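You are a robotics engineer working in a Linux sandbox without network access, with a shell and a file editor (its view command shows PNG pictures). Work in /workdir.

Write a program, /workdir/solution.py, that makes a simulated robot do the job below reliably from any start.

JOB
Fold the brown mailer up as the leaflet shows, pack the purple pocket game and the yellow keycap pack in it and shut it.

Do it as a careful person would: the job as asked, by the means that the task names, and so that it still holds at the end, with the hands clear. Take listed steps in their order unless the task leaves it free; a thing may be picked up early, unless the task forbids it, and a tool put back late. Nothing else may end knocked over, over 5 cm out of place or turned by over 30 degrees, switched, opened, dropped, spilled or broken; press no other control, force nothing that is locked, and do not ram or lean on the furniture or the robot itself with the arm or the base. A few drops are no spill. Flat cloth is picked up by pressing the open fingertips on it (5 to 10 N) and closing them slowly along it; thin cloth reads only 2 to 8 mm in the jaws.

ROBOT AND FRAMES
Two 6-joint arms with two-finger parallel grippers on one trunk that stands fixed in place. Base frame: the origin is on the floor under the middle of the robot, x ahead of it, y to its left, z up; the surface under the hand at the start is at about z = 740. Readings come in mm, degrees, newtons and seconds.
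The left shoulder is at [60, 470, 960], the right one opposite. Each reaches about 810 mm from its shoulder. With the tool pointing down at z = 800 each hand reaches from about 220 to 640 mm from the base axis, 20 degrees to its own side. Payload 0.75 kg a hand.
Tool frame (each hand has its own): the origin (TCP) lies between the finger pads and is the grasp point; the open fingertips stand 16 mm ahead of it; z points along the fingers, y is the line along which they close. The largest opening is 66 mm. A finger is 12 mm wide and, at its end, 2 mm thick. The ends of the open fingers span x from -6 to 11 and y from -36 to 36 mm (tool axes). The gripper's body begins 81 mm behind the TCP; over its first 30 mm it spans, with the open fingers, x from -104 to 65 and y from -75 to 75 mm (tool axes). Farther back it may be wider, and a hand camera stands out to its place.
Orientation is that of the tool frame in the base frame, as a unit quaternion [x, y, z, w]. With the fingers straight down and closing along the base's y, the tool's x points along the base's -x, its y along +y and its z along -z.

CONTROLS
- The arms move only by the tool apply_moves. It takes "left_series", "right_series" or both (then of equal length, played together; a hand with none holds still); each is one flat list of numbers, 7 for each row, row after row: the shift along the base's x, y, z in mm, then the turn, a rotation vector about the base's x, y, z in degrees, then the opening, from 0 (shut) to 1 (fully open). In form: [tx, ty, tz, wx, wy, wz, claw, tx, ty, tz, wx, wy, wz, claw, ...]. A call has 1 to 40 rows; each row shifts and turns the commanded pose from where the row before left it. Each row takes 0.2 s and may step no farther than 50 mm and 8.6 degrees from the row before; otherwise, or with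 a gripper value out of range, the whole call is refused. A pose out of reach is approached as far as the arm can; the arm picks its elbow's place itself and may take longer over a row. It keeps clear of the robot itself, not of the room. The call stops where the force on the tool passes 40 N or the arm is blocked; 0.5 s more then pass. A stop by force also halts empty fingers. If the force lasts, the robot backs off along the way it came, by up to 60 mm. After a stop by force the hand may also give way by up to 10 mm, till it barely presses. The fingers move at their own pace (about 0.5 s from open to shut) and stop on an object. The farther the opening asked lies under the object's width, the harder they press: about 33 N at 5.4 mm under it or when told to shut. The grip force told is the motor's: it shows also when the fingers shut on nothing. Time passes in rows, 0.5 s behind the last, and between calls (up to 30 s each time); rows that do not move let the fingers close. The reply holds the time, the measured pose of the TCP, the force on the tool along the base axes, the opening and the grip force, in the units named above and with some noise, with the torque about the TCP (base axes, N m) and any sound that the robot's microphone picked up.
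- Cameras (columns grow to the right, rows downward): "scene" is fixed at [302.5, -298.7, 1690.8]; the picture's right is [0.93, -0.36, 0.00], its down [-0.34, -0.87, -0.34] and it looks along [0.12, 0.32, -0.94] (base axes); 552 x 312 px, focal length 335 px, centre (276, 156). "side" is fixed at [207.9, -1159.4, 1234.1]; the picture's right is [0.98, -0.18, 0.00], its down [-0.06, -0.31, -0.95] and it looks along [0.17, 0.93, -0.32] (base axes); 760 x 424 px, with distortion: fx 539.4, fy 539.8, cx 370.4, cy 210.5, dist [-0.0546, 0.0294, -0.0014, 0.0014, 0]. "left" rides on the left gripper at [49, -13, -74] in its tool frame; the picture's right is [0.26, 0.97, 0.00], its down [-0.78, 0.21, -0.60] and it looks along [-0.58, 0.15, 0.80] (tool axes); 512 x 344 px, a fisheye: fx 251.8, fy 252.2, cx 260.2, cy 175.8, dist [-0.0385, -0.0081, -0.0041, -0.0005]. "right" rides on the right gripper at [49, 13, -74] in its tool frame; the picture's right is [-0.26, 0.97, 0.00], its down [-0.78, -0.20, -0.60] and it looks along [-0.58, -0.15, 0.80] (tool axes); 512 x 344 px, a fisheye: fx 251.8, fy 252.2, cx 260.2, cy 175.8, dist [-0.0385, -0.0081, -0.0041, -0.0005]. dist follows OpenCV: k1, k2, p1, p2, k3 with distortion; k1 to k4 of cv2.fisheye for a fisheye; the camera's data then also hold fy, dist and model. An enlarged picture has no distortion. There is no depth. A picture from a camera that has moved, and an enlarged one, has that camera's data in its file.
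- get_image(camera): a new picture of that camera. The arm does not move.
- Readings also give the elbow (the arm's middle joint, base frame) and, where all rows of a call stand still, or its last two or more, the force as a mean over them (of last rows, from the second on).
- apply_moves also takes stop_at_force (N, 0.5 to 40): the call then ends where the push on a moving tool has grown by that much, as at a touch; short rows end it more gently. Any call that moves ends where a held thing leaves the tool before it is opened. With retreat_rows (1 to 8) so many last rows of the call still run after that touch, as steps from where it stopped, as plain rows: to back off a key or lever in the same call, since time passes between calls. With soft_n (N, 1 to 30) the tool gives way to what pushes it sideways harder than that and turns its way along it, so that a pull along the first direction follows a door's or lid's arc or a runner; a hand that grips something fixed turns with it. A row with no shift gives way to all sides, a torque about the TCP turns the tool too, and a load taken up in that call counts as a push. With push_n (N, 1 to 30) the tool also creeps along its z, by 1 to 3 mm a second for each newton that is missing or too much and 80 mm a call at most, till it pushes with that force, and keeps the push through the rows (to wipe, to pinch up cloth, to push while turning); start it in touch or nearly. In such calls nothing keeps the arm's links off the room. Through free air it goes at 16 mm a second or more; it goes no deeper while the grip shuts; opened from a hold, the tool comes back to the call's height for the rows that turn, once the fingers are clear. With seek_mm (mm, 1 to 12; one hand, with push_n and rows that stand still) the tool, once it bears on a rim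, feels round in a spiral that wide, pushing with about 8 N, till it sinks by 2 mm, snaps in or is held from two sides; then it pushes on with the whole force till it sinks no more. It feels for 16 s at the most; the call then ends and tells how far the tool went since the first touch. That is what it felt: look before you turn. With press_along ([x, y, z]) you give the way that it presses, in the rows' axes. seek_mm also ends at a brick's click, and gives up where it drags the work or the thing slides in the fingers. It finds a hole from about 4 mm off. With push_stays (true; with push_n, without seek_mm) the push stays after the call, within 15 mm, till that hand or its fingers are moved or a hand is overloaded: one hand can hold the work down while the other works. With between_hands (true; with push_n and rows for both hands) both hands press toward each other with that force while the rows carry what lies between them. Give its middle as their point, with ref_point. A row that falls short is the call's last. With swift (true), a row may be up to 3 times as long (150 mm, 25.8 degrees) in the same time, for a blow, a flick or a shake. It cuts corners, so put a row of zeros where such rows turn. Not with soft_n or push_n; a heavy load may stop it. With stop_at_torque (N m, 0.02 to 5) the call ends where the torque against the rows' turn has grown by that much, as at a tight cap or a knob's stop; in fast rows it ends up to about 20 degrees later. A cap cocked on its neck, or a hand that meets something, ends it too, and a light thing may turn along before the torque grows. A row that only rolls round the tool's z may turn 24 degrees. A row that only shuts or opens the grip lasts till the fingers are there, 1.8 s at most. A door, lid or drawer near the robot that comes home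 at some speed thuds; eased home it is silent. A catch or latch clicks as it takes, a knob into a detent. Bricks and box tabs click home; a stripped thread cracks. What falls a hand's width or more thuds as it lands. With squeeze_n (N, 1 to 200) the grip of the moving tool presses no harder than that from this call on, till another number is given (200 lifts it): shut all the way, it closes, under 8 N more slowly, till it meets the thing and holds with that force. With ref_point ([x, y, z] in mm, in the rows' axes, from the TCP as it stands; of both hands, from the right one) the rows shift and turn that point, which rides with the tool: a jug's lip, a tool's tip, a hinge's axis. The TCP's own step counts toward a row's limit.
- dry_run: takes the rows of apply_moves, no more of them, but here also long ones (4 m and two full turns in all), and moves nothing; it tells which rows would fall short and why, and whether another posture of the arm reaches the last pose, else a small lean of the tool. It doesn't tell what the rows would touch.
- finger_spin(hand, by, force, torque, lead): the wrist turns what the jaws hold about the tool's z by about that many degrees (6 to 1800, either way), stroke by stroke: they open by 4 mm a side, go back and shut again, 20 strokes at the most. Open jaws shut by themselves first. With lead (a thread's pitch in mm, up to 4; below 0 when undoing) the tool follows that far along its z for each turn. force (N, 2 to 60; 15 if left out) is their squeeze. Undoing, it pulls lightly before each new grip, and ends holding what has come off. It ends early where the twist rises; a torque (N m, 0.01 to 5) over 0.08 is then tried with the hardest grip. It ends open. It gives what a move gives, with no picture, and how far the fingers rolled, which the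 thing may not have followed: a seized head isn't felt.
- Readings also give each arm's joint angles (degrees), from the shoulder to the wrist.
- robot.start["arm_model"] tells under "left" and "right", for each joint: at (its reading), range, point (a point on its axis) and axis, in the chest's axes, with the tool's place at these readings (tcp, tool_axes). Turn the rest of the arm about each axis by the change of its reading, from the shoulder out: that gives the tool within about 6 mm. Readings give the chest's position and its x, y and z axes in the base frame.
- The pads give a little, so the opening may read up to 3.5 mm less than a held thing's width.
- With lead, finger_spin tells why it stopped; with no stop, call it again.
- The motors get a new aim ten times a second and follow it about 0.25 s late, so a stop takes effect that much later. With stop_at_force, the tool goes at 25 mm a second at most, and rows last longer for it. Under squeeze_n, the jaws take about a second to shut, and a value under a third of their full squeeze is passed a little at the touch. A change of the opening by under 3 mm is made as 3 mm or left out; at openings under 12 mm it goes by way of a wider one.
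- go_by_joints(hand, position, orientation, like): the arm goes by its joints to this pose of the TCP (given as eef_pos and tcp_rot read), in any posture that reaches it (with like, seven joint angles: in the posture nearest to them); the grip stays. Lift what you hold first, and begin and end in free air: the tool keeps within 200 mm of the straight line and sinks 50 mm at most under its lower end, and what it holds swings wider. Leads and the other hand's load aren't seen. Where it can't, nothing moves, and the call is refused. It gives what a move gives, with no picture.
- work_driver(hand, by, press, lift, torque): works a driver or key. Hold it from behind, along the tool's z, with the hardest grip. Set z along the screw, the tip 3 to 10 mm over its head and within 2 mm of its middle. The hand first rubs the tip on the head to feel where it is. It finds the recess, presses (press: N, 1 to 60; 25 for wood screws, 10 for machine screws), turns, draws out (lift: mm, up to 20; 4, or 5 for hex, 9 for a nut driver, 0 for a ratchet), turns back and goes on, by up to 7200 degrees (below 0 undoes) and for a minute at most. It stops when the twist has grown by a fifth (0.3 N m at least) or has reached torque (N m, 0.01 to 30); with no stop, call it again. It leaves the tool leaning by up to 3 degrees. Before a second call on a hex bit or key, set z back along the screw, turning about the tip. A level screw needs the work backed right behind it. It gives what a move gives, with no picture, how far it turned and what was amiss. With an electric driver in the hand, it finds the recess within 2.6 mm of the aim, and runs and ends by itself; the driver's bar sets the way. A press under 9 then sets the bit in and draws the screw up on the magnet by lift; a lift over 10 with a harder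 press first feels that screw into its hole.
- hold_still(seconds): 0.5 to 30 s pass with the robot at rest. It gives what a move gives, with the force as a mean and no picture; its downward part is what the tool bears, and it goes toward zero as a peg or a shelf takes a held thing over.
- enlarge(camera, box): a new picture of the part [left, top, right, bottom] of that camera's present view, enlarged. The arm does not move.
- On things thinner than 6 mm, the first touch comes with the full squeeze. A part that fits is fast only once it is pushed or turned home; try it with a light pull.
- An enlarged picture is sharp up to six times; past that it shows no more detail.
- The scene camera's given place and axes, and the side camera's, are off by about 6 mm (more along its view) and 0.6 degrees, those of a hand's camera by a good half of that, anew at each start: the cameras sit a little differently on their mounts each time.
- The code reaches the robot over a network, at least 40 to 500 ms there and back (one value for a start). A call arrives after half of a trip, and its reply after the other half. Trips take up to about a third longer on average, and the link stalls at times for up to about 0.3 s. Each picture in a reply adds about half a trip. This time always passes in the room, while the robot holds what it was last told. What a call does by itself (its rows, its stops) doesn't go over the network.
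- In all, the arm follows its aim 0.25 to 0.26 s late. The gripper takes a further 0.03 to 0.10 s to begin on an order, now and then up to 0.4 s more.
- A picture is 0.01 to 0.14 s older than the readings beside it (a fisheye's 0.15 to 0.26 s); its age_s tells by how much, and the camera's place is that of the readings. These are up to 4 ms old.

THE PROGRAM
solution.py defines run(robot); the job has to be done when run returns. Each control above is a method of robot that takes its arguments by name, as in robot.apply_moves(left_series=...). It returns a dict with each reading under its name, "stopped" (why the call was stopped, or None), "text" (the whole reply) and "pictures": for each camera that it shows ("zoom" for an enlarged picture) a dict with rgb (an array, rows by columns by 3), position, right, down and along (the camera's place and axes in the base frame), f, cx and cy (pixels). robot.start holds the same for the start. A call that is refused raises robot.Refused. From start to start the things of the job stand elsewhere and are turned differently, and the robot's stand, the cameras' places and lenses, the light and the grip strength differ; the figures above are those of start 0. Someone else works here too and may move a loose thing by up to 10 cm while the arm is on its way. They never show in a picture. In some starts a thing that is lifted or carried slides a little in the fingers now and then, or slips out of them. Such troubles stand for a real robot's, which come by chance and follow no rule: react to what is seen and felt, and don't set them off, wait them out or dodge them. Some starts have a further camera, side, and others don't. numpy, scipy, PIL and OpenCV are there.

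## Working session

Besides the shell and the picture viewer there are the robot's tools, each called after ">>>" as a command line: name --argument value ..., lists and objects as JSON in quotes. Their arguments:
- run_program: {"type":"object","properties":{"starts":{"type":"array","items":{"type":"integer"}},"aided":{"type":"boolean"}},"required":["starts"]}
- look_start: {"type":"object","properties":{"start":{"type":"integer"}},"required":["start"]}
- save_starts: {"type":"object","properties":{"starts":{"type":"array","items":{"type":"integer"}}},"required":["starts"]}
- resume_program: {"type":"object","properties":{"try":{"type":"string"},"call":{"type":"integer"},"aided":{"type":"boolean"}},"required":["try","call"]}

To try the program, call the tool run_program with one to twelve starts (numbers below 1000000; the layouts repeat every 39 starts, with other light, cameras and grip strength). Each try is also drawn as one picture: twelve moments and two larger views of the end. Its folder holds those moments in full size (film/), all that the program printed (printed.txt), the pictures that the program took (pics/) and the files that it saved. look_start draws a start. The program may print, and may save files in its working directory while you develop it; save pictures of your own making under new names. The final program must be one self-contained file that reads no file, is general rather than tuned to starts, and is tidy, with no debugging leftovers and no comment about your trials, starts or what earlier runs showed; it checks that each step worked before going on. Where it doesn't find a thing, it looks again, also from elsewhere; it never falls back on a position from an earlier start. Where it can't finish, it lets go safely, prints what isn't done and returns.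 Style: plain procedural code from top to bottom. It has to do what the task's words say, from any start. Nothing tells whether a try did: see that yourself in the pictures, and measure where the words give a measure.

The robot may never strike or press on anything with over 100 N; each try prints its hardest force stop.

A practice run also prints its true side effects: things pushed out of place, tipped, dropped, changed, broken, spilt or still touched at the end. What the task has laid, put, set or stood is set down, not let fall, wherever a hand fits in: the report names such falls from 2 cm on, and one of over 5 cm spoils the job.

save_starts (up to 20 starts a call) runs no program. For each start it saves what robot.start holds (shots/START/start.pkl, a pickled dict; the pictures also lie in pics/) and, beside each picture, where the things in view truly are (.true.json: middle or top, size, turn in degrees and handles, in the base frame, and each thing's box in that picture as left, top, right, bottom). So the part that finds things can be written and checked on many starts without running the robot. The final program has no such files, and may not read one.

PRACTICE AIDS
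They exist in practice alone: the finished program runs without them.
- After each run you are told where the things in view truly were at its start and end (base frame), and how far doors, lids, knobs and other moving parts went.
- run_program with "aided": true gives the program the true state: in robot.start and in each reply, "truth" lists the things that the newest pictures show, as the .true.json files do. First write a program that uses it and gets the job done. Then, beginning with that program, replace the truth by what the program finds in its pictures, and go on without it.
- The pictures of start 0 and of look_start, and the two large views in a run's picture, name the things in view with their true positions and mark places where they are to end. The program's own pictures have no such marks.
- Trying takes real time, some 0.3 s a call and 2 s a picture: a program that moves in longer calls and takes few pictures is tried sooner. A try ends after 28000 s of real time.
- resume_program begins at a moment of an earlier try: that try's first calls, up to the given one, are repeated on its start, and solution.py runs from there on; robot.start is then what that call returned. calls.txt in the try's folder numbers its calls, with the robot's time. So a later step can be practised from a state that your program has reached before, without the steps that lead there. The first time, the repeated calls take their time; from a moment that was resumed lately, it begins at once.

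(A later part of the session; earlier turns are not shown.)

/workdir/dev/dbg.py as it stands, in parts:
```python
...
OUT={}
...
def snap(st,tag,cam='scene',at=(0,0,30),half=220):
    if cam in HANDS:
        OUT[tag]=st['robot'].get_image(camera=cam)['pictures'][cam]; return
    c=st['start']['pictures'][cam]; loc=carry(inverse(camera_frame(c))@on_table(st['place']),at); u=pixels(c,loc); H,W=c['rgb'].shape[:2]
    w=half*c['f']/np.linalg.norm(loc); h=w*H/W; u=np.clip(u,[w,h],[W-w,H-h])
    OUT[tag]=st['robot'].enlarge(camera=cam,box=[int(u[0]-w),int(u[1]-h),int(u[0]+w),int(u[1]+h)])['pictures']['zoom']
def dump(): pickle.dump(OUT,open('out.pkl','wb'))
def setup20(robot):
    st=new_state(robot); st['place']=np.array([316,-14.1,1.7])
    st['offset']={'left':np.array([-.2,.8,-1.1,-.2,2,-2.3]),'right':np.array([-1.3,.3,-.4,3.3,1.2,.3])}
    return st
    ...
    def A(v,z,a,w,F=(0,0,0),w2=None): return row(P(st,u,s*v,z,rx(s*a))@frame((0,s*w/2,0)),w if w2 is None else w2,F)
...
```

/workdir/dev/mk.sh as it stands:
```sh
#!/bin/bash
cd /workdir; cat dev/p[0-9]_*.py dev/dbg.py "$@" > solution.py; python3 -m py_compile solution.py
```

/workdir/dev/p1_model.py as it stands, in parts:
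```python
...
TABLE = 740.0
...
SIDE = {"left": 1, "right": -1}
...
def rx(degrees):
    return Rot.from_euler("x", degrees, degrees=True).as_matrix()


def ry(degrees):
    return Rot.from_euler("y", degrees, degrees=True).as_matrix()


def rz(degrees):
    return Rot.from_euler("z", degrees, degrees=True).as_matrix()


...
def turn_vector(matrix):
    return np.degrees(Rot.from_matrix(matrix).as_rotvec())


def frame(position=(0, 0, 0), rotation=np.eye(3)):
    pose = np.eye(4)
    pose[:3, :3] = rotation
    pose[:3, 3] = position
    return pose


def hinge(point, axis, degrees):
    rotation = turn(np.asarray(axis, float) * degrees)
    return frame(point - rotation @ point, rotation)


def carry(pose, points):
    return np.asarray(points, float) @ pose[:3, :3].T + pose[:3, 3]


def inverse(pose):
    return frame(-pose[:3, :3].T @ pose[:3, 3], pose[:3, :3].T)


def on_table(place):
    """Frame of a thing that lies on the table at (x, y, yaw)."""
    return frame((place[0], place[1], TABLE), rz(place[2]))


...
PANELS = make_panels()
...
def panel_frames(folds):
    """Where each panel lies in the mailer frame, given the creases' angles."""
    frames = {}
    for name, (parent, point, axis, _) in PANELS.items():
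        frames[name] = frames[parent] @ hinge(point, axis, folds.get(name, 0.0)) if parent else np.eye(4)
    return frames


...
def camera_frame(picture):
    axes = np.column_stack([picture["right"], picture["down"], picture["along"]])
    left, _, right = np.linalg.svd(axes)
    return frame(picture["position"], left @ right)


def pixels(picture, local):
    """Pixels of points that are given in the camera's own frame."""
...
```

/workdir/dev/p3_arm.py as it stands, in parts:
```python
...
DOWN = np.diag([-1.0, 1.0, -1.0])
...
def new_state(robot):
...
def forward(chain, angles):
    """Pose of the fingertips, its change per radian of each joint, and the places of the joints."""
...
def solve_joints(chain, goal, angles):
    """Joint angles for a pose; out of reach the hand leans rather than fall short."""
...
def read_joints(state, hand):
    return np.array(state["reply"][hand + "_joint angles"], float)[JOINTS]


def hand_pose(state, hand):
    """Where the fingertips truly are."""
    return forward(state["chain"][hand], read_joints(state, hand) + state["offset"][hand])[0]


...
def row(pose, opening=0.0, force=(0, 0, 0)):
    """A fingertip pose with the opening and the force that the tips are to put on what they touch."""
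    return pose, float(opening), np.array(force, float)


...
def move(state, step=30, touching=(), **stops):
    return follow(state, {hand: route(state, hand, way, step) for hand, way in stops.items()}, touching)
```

View /workdir/dev/m.png

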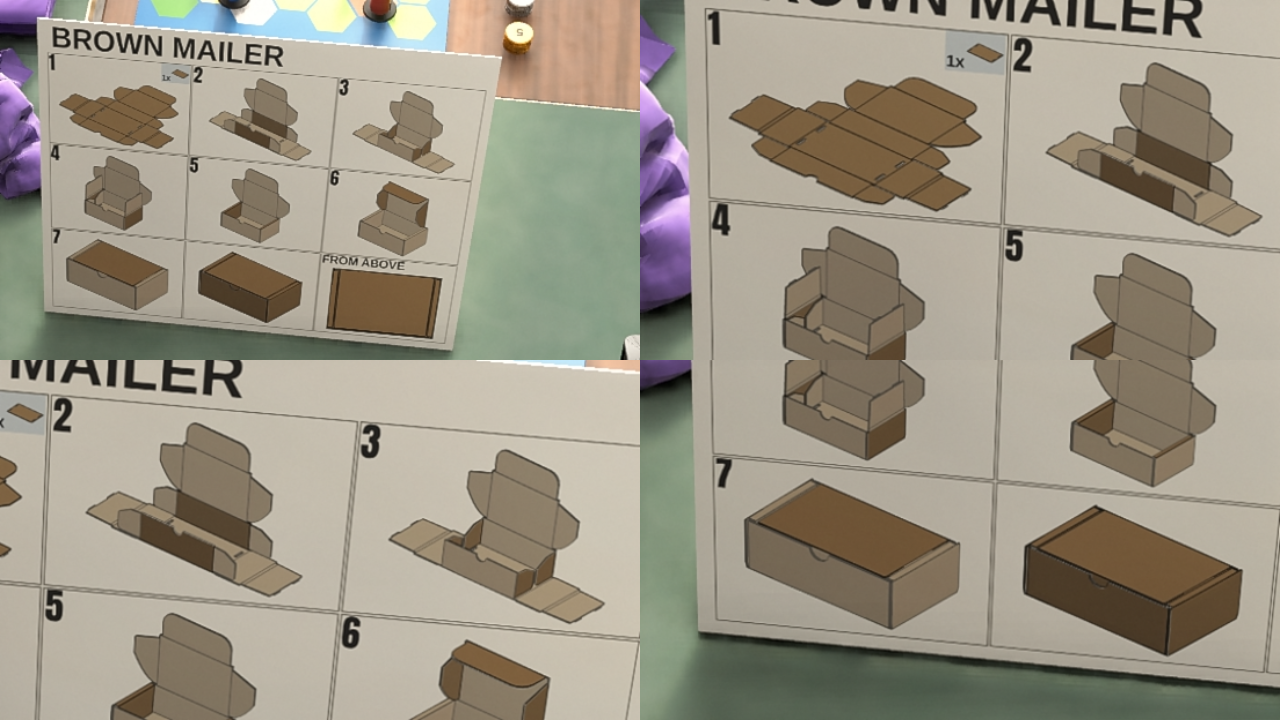

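```bash
cd /workdir; cat > dev/geo.py <<'E'
import pickle,sys,glob,itertools
from scipy.spatial import ConvexHull,cKDTree
for _f in sorted(glob.glob('/workdir/dev/p[0-9]_*.py')): exec(open(_f).read())
np.set_printoptions(suppress=True,linewidth=200,precision=1)
def box(x,y,d): return np.array([(a,b,-c) for a in x for b in y for c in d],float)
def pieces(hand,w):
    P={}
    for s in (1,-1):
        v=[]
        for d,xl,xh,yi,yo in ((0,-5,7,0,1.5),(56,-23,24,4.4,26),(76,-30,30,6,28),(95,-30,30,7,28)):
            v+=[(x,s*(w/2+y),-d) for x in(xl,xh) for y in(yi,yo)]
        P['f%+d'%s]=np.array(v,float)
    P['rail']=box((-30,30),(-75,75),(93,127))
    c=-13*SIDE[hand]
    P['cam']=box((42,66),(c-13,c+13),(80,108)); P['stalk']=box((25,50),(c-6,c+6),(100,125))
    P['prop']=np.vstack([box((-45,-25),(-20,20),(100,135)),box((-104,-80),(-22,22),(90,125))])
    P['house']=box((-130,-85),(-23,23),(110,175))
    P['base']=box((-32,32),(-35,35),(127,216))
    return P
def cloud(V,step=7):
    h=ConvexHull(V); out=[]
    for s in h.simplices:
        a,b,c=V[s]; n=int(max(np.linalg.norm(a-b),np.linalg.norm(a-c),np.linalg.norm(b-c))/step)+1
        out+=[a+(b-a)*i/n+(c-a)*j/n for i in range(n+1) for j in range(n+1-i)]
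    out=np.array(out); _,k=np.unique(np.round(out/(step*.6)),axis=0,return_index=True); return np.vstack([V,out[k]])
_C={}
def hand_cloud(hand,w):
    if hand not in _C:
        P=pieces(hand,0); cl={k:cloud(v,4 if k[0]=='f' else 9) for k,v in P.items()}
        _C[hand]=(np.vstack(list(cl.values())),np.concatenate([[k]*len(v) for k,v in cl.items()]))
    p,n=_C[hand]; p=p.copy(); p[n=='f+1',1]+=w/2; p[n=='f-1',1]-=w/2; return p,n
def panel_dist(pts,name,pose):
    L=carry(inverse(pose),pts); O=PANELS[name][3]; a=O[None]; e=(np.roll(O,-1,0)-O)[None]; d=L[:,None,:2]-a
    t=np.clip((d*e).sum(-1)/(e*e).sum(-1),0,1); dist=np.linalg.norm(d-t[...,None]*e,axis=-1).min(1)
    cr=((d[...,1]<0)!=(d[...,1]-e[...,1]<0))&(d[...,0]<e[...,0]*d[...,1]/np.where(e[...,1]==0,1e-9,e[...,1]))
    dist[cr.sum(1)%2==1]=0
    return np.hypot(dist,np.maximum(np.abs(L[:,2]-1.5)-1.5,0))
class _R: start=pickle.load(open('/workdir/shots/20/start.pkl','rb'))
ST=new_state(_R)
def joints(hand,pose,q=None):
    ch=ST['chain'][hand]; q=read_joints(ST,hand) if q is None else q
    for _ in range(3): q=solve_joints(ch,pose,q)
    T,_,pts=forward(ch,q); return q,np.linalg.norm(T[:3,3]-pose[:3,3])+np.linalg.norm(turn_vector(T[:3,:3]@pose[:3,:3].T)),pts
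def arm_cloud(hand,pose,w,q=None):
    q,err,pts=joints(hand,pose,q); p,n=hand_cloud(hand,w)
    return q,err,carry(pose,p),n,np.linspace(pts[2],pts[4],16)
def check(M,folds,poses,skip=(),tipskip=14):
    """poses: hand->(pose in base, opening). returns dict of clearances"""
    out={}; A={}
    for h,(pose,w) in poses.items():
        q,err,p,n,fore=A[h]=arm_cloud(h,pose,w); loc=hand_cloud(h,w)[0]; far=loc[:,2]<-tipskip
        out[h[0]+' ik']=round(err,1); out[h[0]+' q']=q.round().astype(int).tolist()
        out[h[0]+' table']=round(p[far,2].min()-TABLE)
        out[h[0]+' beam']=round(np.hypot(np.maximum(p[:,0]-178,0),np.maximum(p[:,2]-833,0)).min())
        near=[]
        for name,f in panel_frames(folds).items():
            if name in skip or abs(f[2,2]-1)<1e-6 and abs(f[2,3])<1e-6: continue
            d=panel_dist(p[far],name,M@f); k=d.argmin(); near.append((round(d[k]),name,str(n[far][k])))
        out[h[0]+' near']=sorted(near)[:3]
    if len(A)==2:
        a,b=A['left'],A['right']; t=cKDTree(b[2])
        out['hands']=round(min(t.query(a[2])[0].min(),t.query(a[4])[0].min()-35,cKDTree(a[2]).query(b[4])[0].min()-35,cKDTree(a[4]).query(b[4])[0].min()-70))
    return out
def draw(M,folds,poses,views=((0,0),(90,0),(0,90)),scale=.9,size=(400,330),title=''):
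    ims=[]
    for az,el in views:
        R=np.array([[0,-1,0],[0,0,-1],[1,0,0.]])@ry(-el)@rz(-az); c=M[:3,3]+[0,0,100]
        im=np.full((size[1],size[0],3),255,np.uint8); items=[]
        for name,f in panel_frames(folds).items():
            O=PANELS[name][3]; V=carry(M@f,np.vstack([np.c_[O,0*O[:,0]],np.c_[O,0*O[:,0]+3]])); sh=.6+.4*abs((M@f)[:3,2]@[.3,.5,.8]); items.append((V,(110*sh,170*sh,220*sh)))
        items.append((np.array([(x,y,z) for x in(100,178) for y in(-300,300) for z in(760,833)],float),(215,215,215)))
        for h,(pose,w) in poses.items():
            for k,V in pieces(h,w).items(): items.append((carry(pose,V),(200,120,90) if h=='left' else (90,160,90)))
            pts=joints(h,pose)[2]; items.append((np.vstack([p+box((-25,25),(-25,25),(-25,25)) for p in(pts[2],pts[4])]),(170,170,170)))
        for V,col in sorted(items,key=lambda it:-((it[0].mean(0)-c)@R.T)[2]):
            uv=(((V-c)@R.T)[:,:2]*scale+np.array(size)/2).astype(np.int32); H=cv2.convexHull(uv); o=im.copy(); cv2.fillConvexPoly(o,H,col); im=cv2.addWeighted(o,.6,im,.4,0); cv2.polylines(im,[H],True,(40,40,40),1,cv2.LINE_AA)
        cv2.putText(im,title,(4,14),0,.45,(0,0,255),1); ims.append(im)
    return np.hstack(ims)
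E
cat > dev/e7.py <<'E'
def run(robot):
    st=setup20(robot)
    move(st,right=[row(frame((300,-450,1000),DOWN))])
    for k,(R,w) in enumerate(((np.eye(3),0),(rz(90),66),(rz(45),30))):
        T=frame((330,130,800),R@DOWN); move(st,left=[row(T,w)])
        snap(st,'s%d'%k,'side',carry(inverse(on_table(st['place'])),T[:3,3]+[0,0,100]),230); OUT['p%d'%k]=(hand_pose(st,'left'),w)
    # how close may the hands come to the beam and each other
    move(st,left=[row(frame((300,200,900),DOWN))])
    for x in (260,250,240,230,220):
        for z in (790,):
            move(st,10,left=[row(frame((x,100,z-35),DOWN))]); print(x,(hand_pose(st,'left')[:3,3]).round(),st['reply']['text'].split('chest axes')[1][60:260])
    move(st,left=[row(frame((330,120,800),DOWN))],right=[row(frame((330,-120,800),DOWN))])
    for y in (95,88,82,78,74):
        move(st,5,left=[row(frame((330,y,800),DOWN))],right=[row(frame((330,-y,800),DOWN))]); print(y,hand_pose(st,'left')[:3,3].round(),hand_pose(st,'right')[:3,3].round(),st['reply']['stopped'],st['reply']['text'][:100].split('clock')[0],st['reply']['text'].split('chest axes')[1][60:260])
    dump()
E
dev/mk.sh dev/e7.py
```

```text
(no output)
```

>>> run_program --starts '[20]'

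```text
start 20: the program ran to its end; ended at 37 s after 19 calls; force stops 0; side effects: none; picture: runs/017_start20/film.png
truly, at the start (base frame, mm): brown mailer middle [316.0, -14.0, 741.0], turned -88.0 degrees; purple pocket game middle [437.0, 232.0, 748.0], turned 35.0 degrees; brown mailer inside top [320.0, -14.0, 743.0], turned -88.0 degrees; yellow keycap pack middle [402.0, -379.0, 748.0], turned -41.0 degrees; brown mailer left outer wall middle [313.0, 98.0, 741.0], turned to -0.0 degrees (shut 90.0, open 0.0); brown mailer left wall top middle [312.0, 130.0, 741.0], turned to 0.0 degrees (shut 90.0, open 0.0); brown mailer left inner wall middle [311.0, 161.0, 741.0], turned to 0.0 degrees (shut 90.0, open 0.0); brown mailer left back ear middle [392.0, 91.0, 741.0], turned to 0.0 degrees (shut 90.0, open 0.0); brown mailer right inner wall middle [321.0, -189.0, 741.0], turned to 0.0 degrees (shut 90.0, open 0.0); brown mailer left front ear middle [233.0, 86.0, 741.0], turned to -0.0 degrees (shut 90.0, open 0.0); brown mailer right wall top middle [320.0, -158.0, 741.0], turned to 0.0 degrees (shut 90.0, open 0.0); brown mailer right back ear middle [399.0, -115.0, 741.0], turned to 0.0 degrees (shut 90.0, open 0.0); brown mailer back wall middle [397.0, -12.0, 741.0], turned to -0.0 degrees (shut 90.0, open 0.0); brown mailer left lid wing middle [474.0, 83.0, 741.0], turned to 0.0 degrees (shut 90.0, open 0.0); brown mailer right outer wall middle [319.0, -126.0, 741.0], turned to -0.0 degrees (shut 90.0, open 0.0); brown mailer right lid wing middle [480.0, -102.0, 741.0], turned to 0.0 degrees (shut 90.0, open 0.0)
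truly, at the end (base frame, mm): brown mailer middle [316.0, -14.0, 741.0], turned -88.0 degrees; purple pocket game middle [437.0, 232.0, 748.0], turned 35.0 degrees; brown mailer inside top [320.0, -14.0, 743.0], turned -88.0 degrees; yellow keycap pack middle [402.0, -379.0, 748.0], turned -41.0 degrees; brown mailer left outer wall middle [313.0, 98.0, 741.0], turned to -0.0 degrees (shut 90.0, open 0.0); brown mailer right outer wall middle [319.0, -126.0, 741.0], turned to -0.0 degrees (shut 90.0, open 0.0); brown mailer left wall top middle [312.0, 130.0, 741.0], turned to 0.0 degrees (shut 90.0, open 0.0); brown mailer left back ear middle [392.0, 91.0, 741.0], turned to 0.0 degrees (shut 90.0, open 0.0); brown mailer right back ear middle [399.0, -115.0, 741.0], turned to 0.0 degrees (shut 90.0, open 0.0); brown mailer right wall top middle [320.0, -158.0, 741.0], turned to 0.0 degrees (shut 90.0, open 0.0); brown mailer left inner wall middle [311.0, 161.0, 741.0], turned to 0.0 degrees (shut 90.0, open 0.0); brown mailer back wall middle [397.0, -12.0, 741.0], turned to -0.0 degrees (shut 90.0, open 0.0); brown mailer left front ear middle [233.0, 86.0, 741.0], turned to -0.0 degrees (shut 90.0, open 0.0); brown mailer right front ear middle [239.0, -119.0, 741.0], turned to -0.0 degrees (shut 90.0, open 0.0); brown mailer front wall middle [235.0, -17.0, 741.0], turned to 0.0 degrees (shut 90.0, open 0.0); brown mailer right inner wall middle [321.0, -189.0, 741.0], turned to 0.0 degrees (shut 90.0, open 0.0)
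truly, parts that move: brown mailer left outer wall turns from 90 (shut) to 0 (open) degrees: -0 at the start, -0 to -0 on the way, -0 at the end; brown mailer left wall top turns from 90 (shut) to 0 (open) degrees: 0 at the start, 0 to 0 on the way, 0 at the end; brown mailer left inner wall turns from 90 (shut) to 0 (open) degrees: 0 at the start, 0 to 0 on the way, 0 at the end; brown mailer left back ear turns from 90 (shut) to 0 (open) degrees: 0 at the start, 0 to 0 on the way, 0 at the end; brown mailer right inner wall turns from 90 (shut) to 0 (open) degrees: 0 at the start, 0 to 0 on the way, 0 at the end; brown mailer left front ear turns from 90 (shut) to 0 (open) degrees: -0 at the start, -0 to -0 on the way, -0 at the end; brown mailer right wall top turns from 90 (shut) to 0 (open) degrees: 0 at the start, 0 to 0 on the way, 0 at the end; brown mailer right back ear turns from 90 (shut) to 0 (open) degrees: 0 at the start, 0 to 0 on the way, 0 at the end
260 [259.  98. 755.] 
250 [251. 100. 755.] 
240 [241. 101. 755.] 
230 [231. 102. 756.] 
220 [220. 102. 756.] 
95 [331.  95. 801.] [327. -94. 801.] None  
88 [330.  87. 802.] [328. -87. 799.] None  
82 [330.  83. 800.] [329. -81. 801.] None  
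78 [331.  78. 801.] [329. -78. 800.] None  
74 [331.  74. 801.] [329. -75. 801.] None
```

```bash
cd /workdir; cat > dev/t.py <<'E'
exec(open('/workdir/dev/geo.py').read())
o=pickle.load(open('/workdir/runs/017_start20/out.pkl','rb')); ims=[]
for k in range(3):
    c=o['s%d'%k]; T,w=o['p%d'%k]; s=1300/c['rgb'].shape[1]; im=np.clip(cv2.resize(c['rgb'],None,fx=s,fy=s)*1.6,0,255).astype(np.uint8)
    for n,V in pieces('left',w).items():
        uv=pixels(c,carry(inverse(camera_frame(c))@T,V))*s; cv2.polylines(im,[cv2.convexHull(uv.astype(np.int32))],True,(255,0,0),1,cv2.LINE_AA)
    ims.append(im[:,400:900])
cv2.imwrite('/workdir/dev/m.png',np.hstack(ims)[:,:,::-1])
E
python3 dev/t.py
```

```text
(no output)
```

View /workdir/dev/m.png

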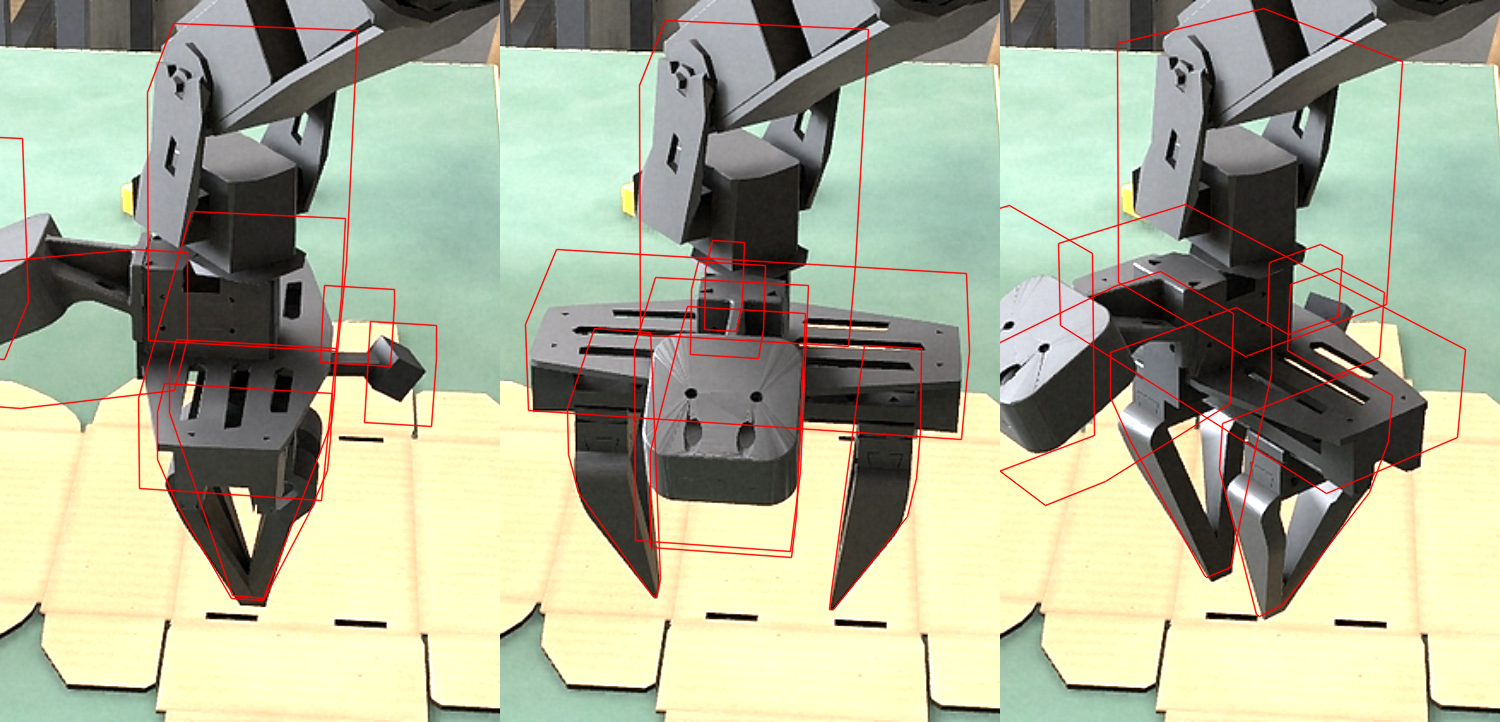

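```bash
cd /workdir; python3 - <<'E'
s=open('dev/geo.py').read()
a=s.index("    P['rail']"); b=s.index("    return P\n")
s=s[:a]+"""    P['rail']=np.vstack([box((-31,31),(-25,25),(95,114)),box((-18,18),(-74,74),(95,114))])
    c=-13*SIDE[hand]
    P['cam']=box((43,65),(c-10,c+10),(86,106)); P['stalk']=box((25,50),(c-4,c+4),(96,106))
    P['prop']=box((-90,-25),(-15,15),(120,152))
    P['house']=np.vstack([box((-104,-80),(-22,22),(100,150)),box((-130,-100),(-22,22),(115,160))])
    P['base']=box((-32,32),(-32,32),(114,216))
"""+s[b:]
open('dev/geo.py','w').write(s)
E
cat > dev/p4_moves.py <<'E'


# ---------------------------------------------------------------- poses in the mailer frame

def lean(hand, outward=0.0, away=0.0, roll=0.0):
    """Tool axes: rolled, then leaning away from the robot and out to the hand's own side (degrees)."""
    return rx(-SIDE[hand] * outward) @ ry(away) @ rz(SIDE[hand] * roll) @ DOWN


def finger_at(point, rotation, opening, toward):
    """Pose that puts one fingertip on the point; the other finger lies toward the given direction."""
    side = np.sign(rotation[:, 1] @ np.asarray(toward, float))
    return frame(np.asarray(point, float) + side * rotation[:, 1] * opening / 2, rotation)


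def about_crease(name, angle):
    """Motion of a panel, whose parent lies flat, from flat to that angle."""
    return hinge(PANELS[name][1], PANELS[name][2], angle)
E
cat > dev/t.py <<'E'
exec(open('/workdir/dev/geo.py').read())
ims=[]
for X in (250,350):
  M=on_table((X,0,0))
  def hookpose(a,c): return M@finger_at((47,-95,2),lean('right',0,-a,c),60,(1,0,0))
  def pinch(th,g=40,r=42,v=72,lag=0):
    return M@about_crease('back',th)@frame((52.5+r,v,1.5),ry(lag)@rz(-g)@lean('left',90))
  for a,c in ((0,90),(40,90),(0,-90),(40,-90)): print(X,a,c,check(M,{'back':a},{'right':(hookpose(a,c),60)}))
  for th,w,lag in ((40,40,0),(45,40,0),(45,3,0),(90,3,0),(130,3,0),(137,3,0)):
    P={'left':(pinch(th),w)}
    if th<50: P['right']=(hookpose(th,90),60)
    c=check(M,{'back':th},P); print(X,th,{k:v for k,v in c.items() if k[0]!='r'})
    if X==350 and th in(40,90,137): ims.append(draw(M,{'back':th},P,title=str(th)))
cv2.imwrite('/workdir/dev/m.png',np.vstack(ims))
E
python3 dev/t.py
```

```text
250 0 90 {'r ik': np.float64(0.0), 'r q': [55, 39, 92, 0, 49, 145], 'r table': 17, 'r beam': 75, 'r near': []}
250 40 90 {'r ik': np.float64(22.1), 'r q': [64, 33, 104, -33, 38, 171], 'r table': 9, 'r beam': 12, 'r near': [(17, 'right back ear', 'f+1'), (18, 'right wing', 'f+1'), (19, 'back', 'f+1')]}
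250 0 -90 {'r ik': np.float64(0.0), 'r q': [55, 39, 92, 0, 49, -35], 'r table': 17, 'r beam': 75, 'r near': []}
250 40 -90 {'r ik': np.float64(0.0), 'r q': [72, 35, 110, -65, 42, 35], 'r table': 9, 'r beam': 12, 'r near': [(17, 'right back ear', 'f-1'), (18, 'back', 'f-1'), (18, 'right wing', 'f-1')]}
250 40 {'l ik': np.float64(0.0), 'l q': [31, 51, 93, 74, 71, -85], 'l table': 2, 'l beam': 139, 'l near': [(5, 'left wing', 'rail'), (14, 'flap', 'house'), (20, 'back', 'f-1')], 'hands': 120}
250 45 {'l ik': np.float64(0.0), 'l q': [32, 48, 96, 75, 67, -89], 'l table': 11, 'l beam': 134, 'l near': [(5, 'left wing', 'rail'), (14, 'flap', 'house'), (20, 'back', 'f-1')], 'hands': 120}
250 45 {'l ik': np.float64(0.0), 'l q': [32, 48, 96, 75, 67, -89], 'l table': 12, 'l beam': 137, 'l near': [(1, 'back', 'f-1'), (1, 'left back ear', 'f-1'), (1, 'left wing', 'f-1')], 'hands': 132}
250 90 {'l ik': np.float64(0.0), 'l q': [44, 30, 123, 109, 36, -146], 'l table': 45, 'l beam': 50, 'l near': [(1, 'back', 'f+1'), (1, 'left back ear', 'f+1'), (1, 'left wing', 'f+1')]}
250 130 {'l ik': np.float64(4.6), 'l q': [65, 34, 137, -171, 51, 128], 'l table': 22, 'l beam': 0, 'l near': [(1, 'back', 'f-1'), (1, 'left back ear', 'f-1'), (1, 'left wing', 'f-1')]}
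250 137 {'l ik': np.float64(1.3), 'l q': [66, 37, 137, -171, 58, 124], 'l table': 8, 'l beam': 0, 'l near': [(1, 'back', 'f+1'), (1, 'left back ear', 'f+1'), (1, 'left wing', 'f+1')]}
350 0 90 {'r ik': np.float64(0.0), 'r q': [46, 49, 71, 0, 59, 136], 'r table': 17, 'r beam': 175, 'r near': []}
350 40 90 {'r ik': np.float64(13.9), 'r q': [56, 39, 94, -41, 38, 171], 'r table': 9, 'r beam': 107, 'r near': [(17, 'right back ear', 'f+1'), (18, 'right wing', 'f+1'), (19, 'back', 'f+1')]}
350 0 -90 {'r ik': np.float64(0.0), 'r q': [46, 49, 71, 0, 59, -44], 'r table': 17, 'r beam': 175, 'r near': []}
350 40 -90 {'r ik': np.float64(0.0), 'r q': [59, 40, 99, -65, 38, 22], 'r table': 9, 'r beam': 107, 'r near': [(17, 'right back ear', 'f-1'), (18, 'back', 'f-1'), (18, 'right wing', 'f-1')]}
350 40 {'l ik': np.float64(0.0), 'l q': [26, 64, 64, 66, 81, -70], 'l table': 2, 'l beam': 239, 'l near': [(5, 'left wing', 'rail'), (14, 'flap', 'house'), (20, 'back', 'f-1')], 'hands': 120}
350 45 {'l ik': np.float64(0.0), 'l q': [26, 60, 68, 66, 77, -74], 'l table': 11, 'l beam': 234, 'l near': [(5, 'left wing', 'rail'), (14, 'flap', 'house'), (20, 'back', 'f-1')], 'hands': 120}
350 45 {'l ik': np.float64(0.0), 'l q': [26, 60, 68, 66, 77, -74], 'l table': 12, 'l beam': 237, 'l near': [(1, 'back', 'f-1'), (1, 'left back ear', 'f-1'), (1, 'left wing', 'f+1')], 'hands': 132}
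350 90 {'l ik': np.float64(0.0), 'l q': [34, 38, 105, 85, 39, -128], 'l table': 45, 'l beam': 150, 'l near': [(1, 'back', 'f+1'), (1, 'left back ear', 'f+1'), (1, 'left wing', 'f+1')]}
350 130 {'l ik': np.float64(13.6), 'l q': [54, 36, 125, -171, 39, 122], 'l table': 22, 'l beam': 82, 'l near': [(1, 'back', 'f+1'), (1, 'left back ear', 'f+1'), (1, 'left wing', 'f+1')]}
350 137 {'l ik': np.float64(11.0), 'l q': [55, 39, 126, -171, 48, 118], 'l table': 8, 'l beam': 58, 'l near': [(1, 'back', 'f+1'), (1, 'left back ear', 'f+1'), (1, 'left wing', 'f+1')]}
```

View /workdir/dev/m.png

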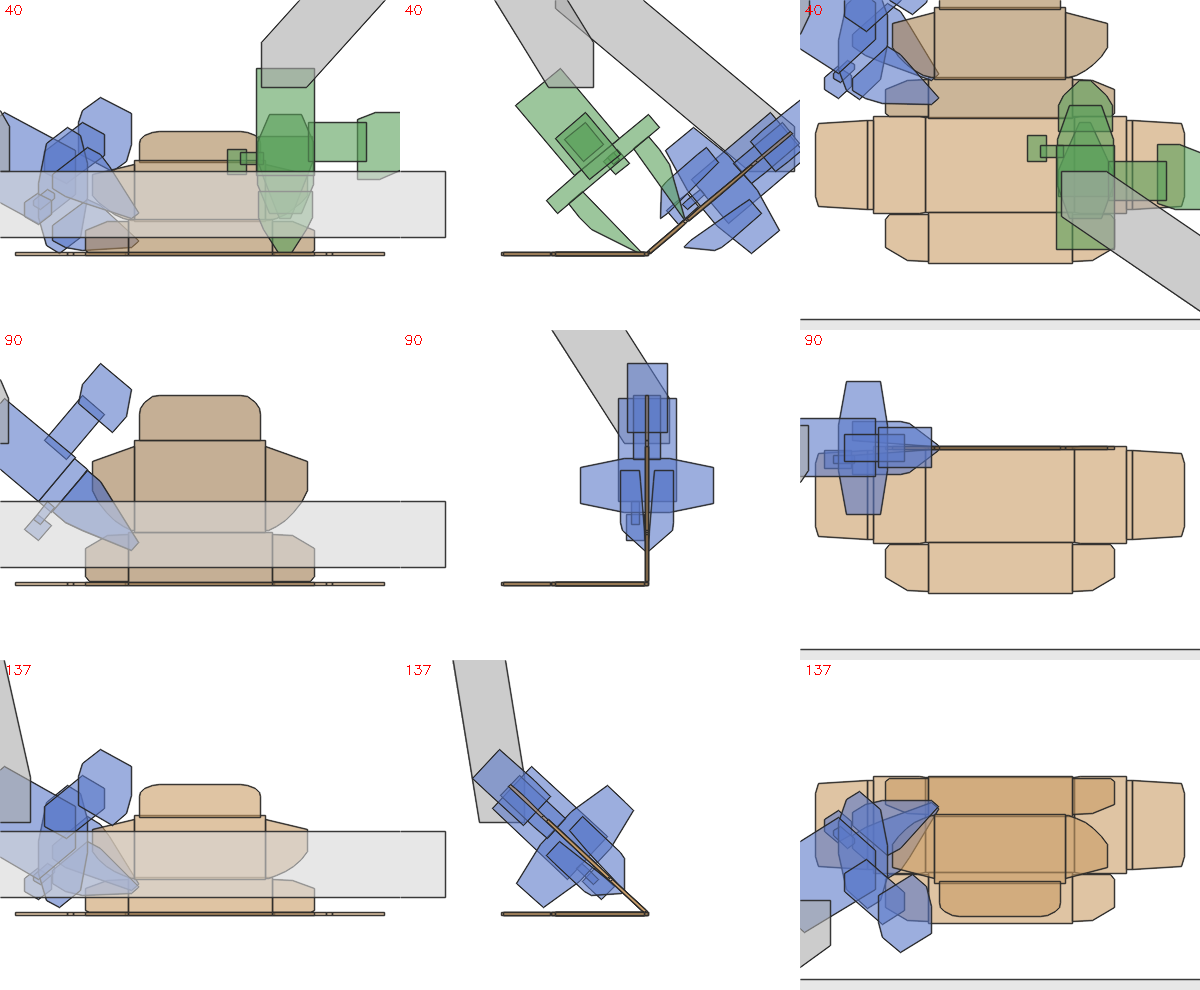

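```bash
cd /workdir; ls; ls dev; wc -l dev/*.py
```

```text
__pycache__
dev
pics
runs
shots
solution.py
start0
D.pkl
arm1.py
arm2.py
cal1.py
cal2.py
cal3.py
cal4.py
cal5.py
cal6.py
dbg.py
e1.py
e2.py
e3.py
e4.py
e5.py
e6.py
e7.py
fr.pkl
geo.py
lib0.py
m.png
mk.sh
mont.py
old_p3.py
outl.py
p1_model.py
p2_vision.py
p3_arm.py
p4_moves.py
plt.py
rect.png
t.py
tab.py
   47 dev/arm1.py
   19 dev/arm2.py
   37 dev/cal1.py
   42 dev/cal2.py
   27 dev/cal3.py
   18 dev/cal4.py
   17 dev/cal5.py
   18 dev/cal6.py
   47 dev/dbg.py
   17 dev/e1.py
   31 dev/e2.py
   14 dev/e3.py
   19 dev/e4.py
   31 dev/e5.py
   26 dev/e6.py
   15 dev/e7.py
   78 dev/geo.py
   59 dev/lib0.py
   11 dev/mont.py
  152 dev/old_p3.py
   31 dev/outl.py
  163 dev/p1_model.py
  147 dev/p2_vision.py
  191 dev/p3_arm.py
   18 dev/p4_moves.py
   13 dev/plt.py
   14 dev/t.py
    8 dev/tab.py
 1310 total
```

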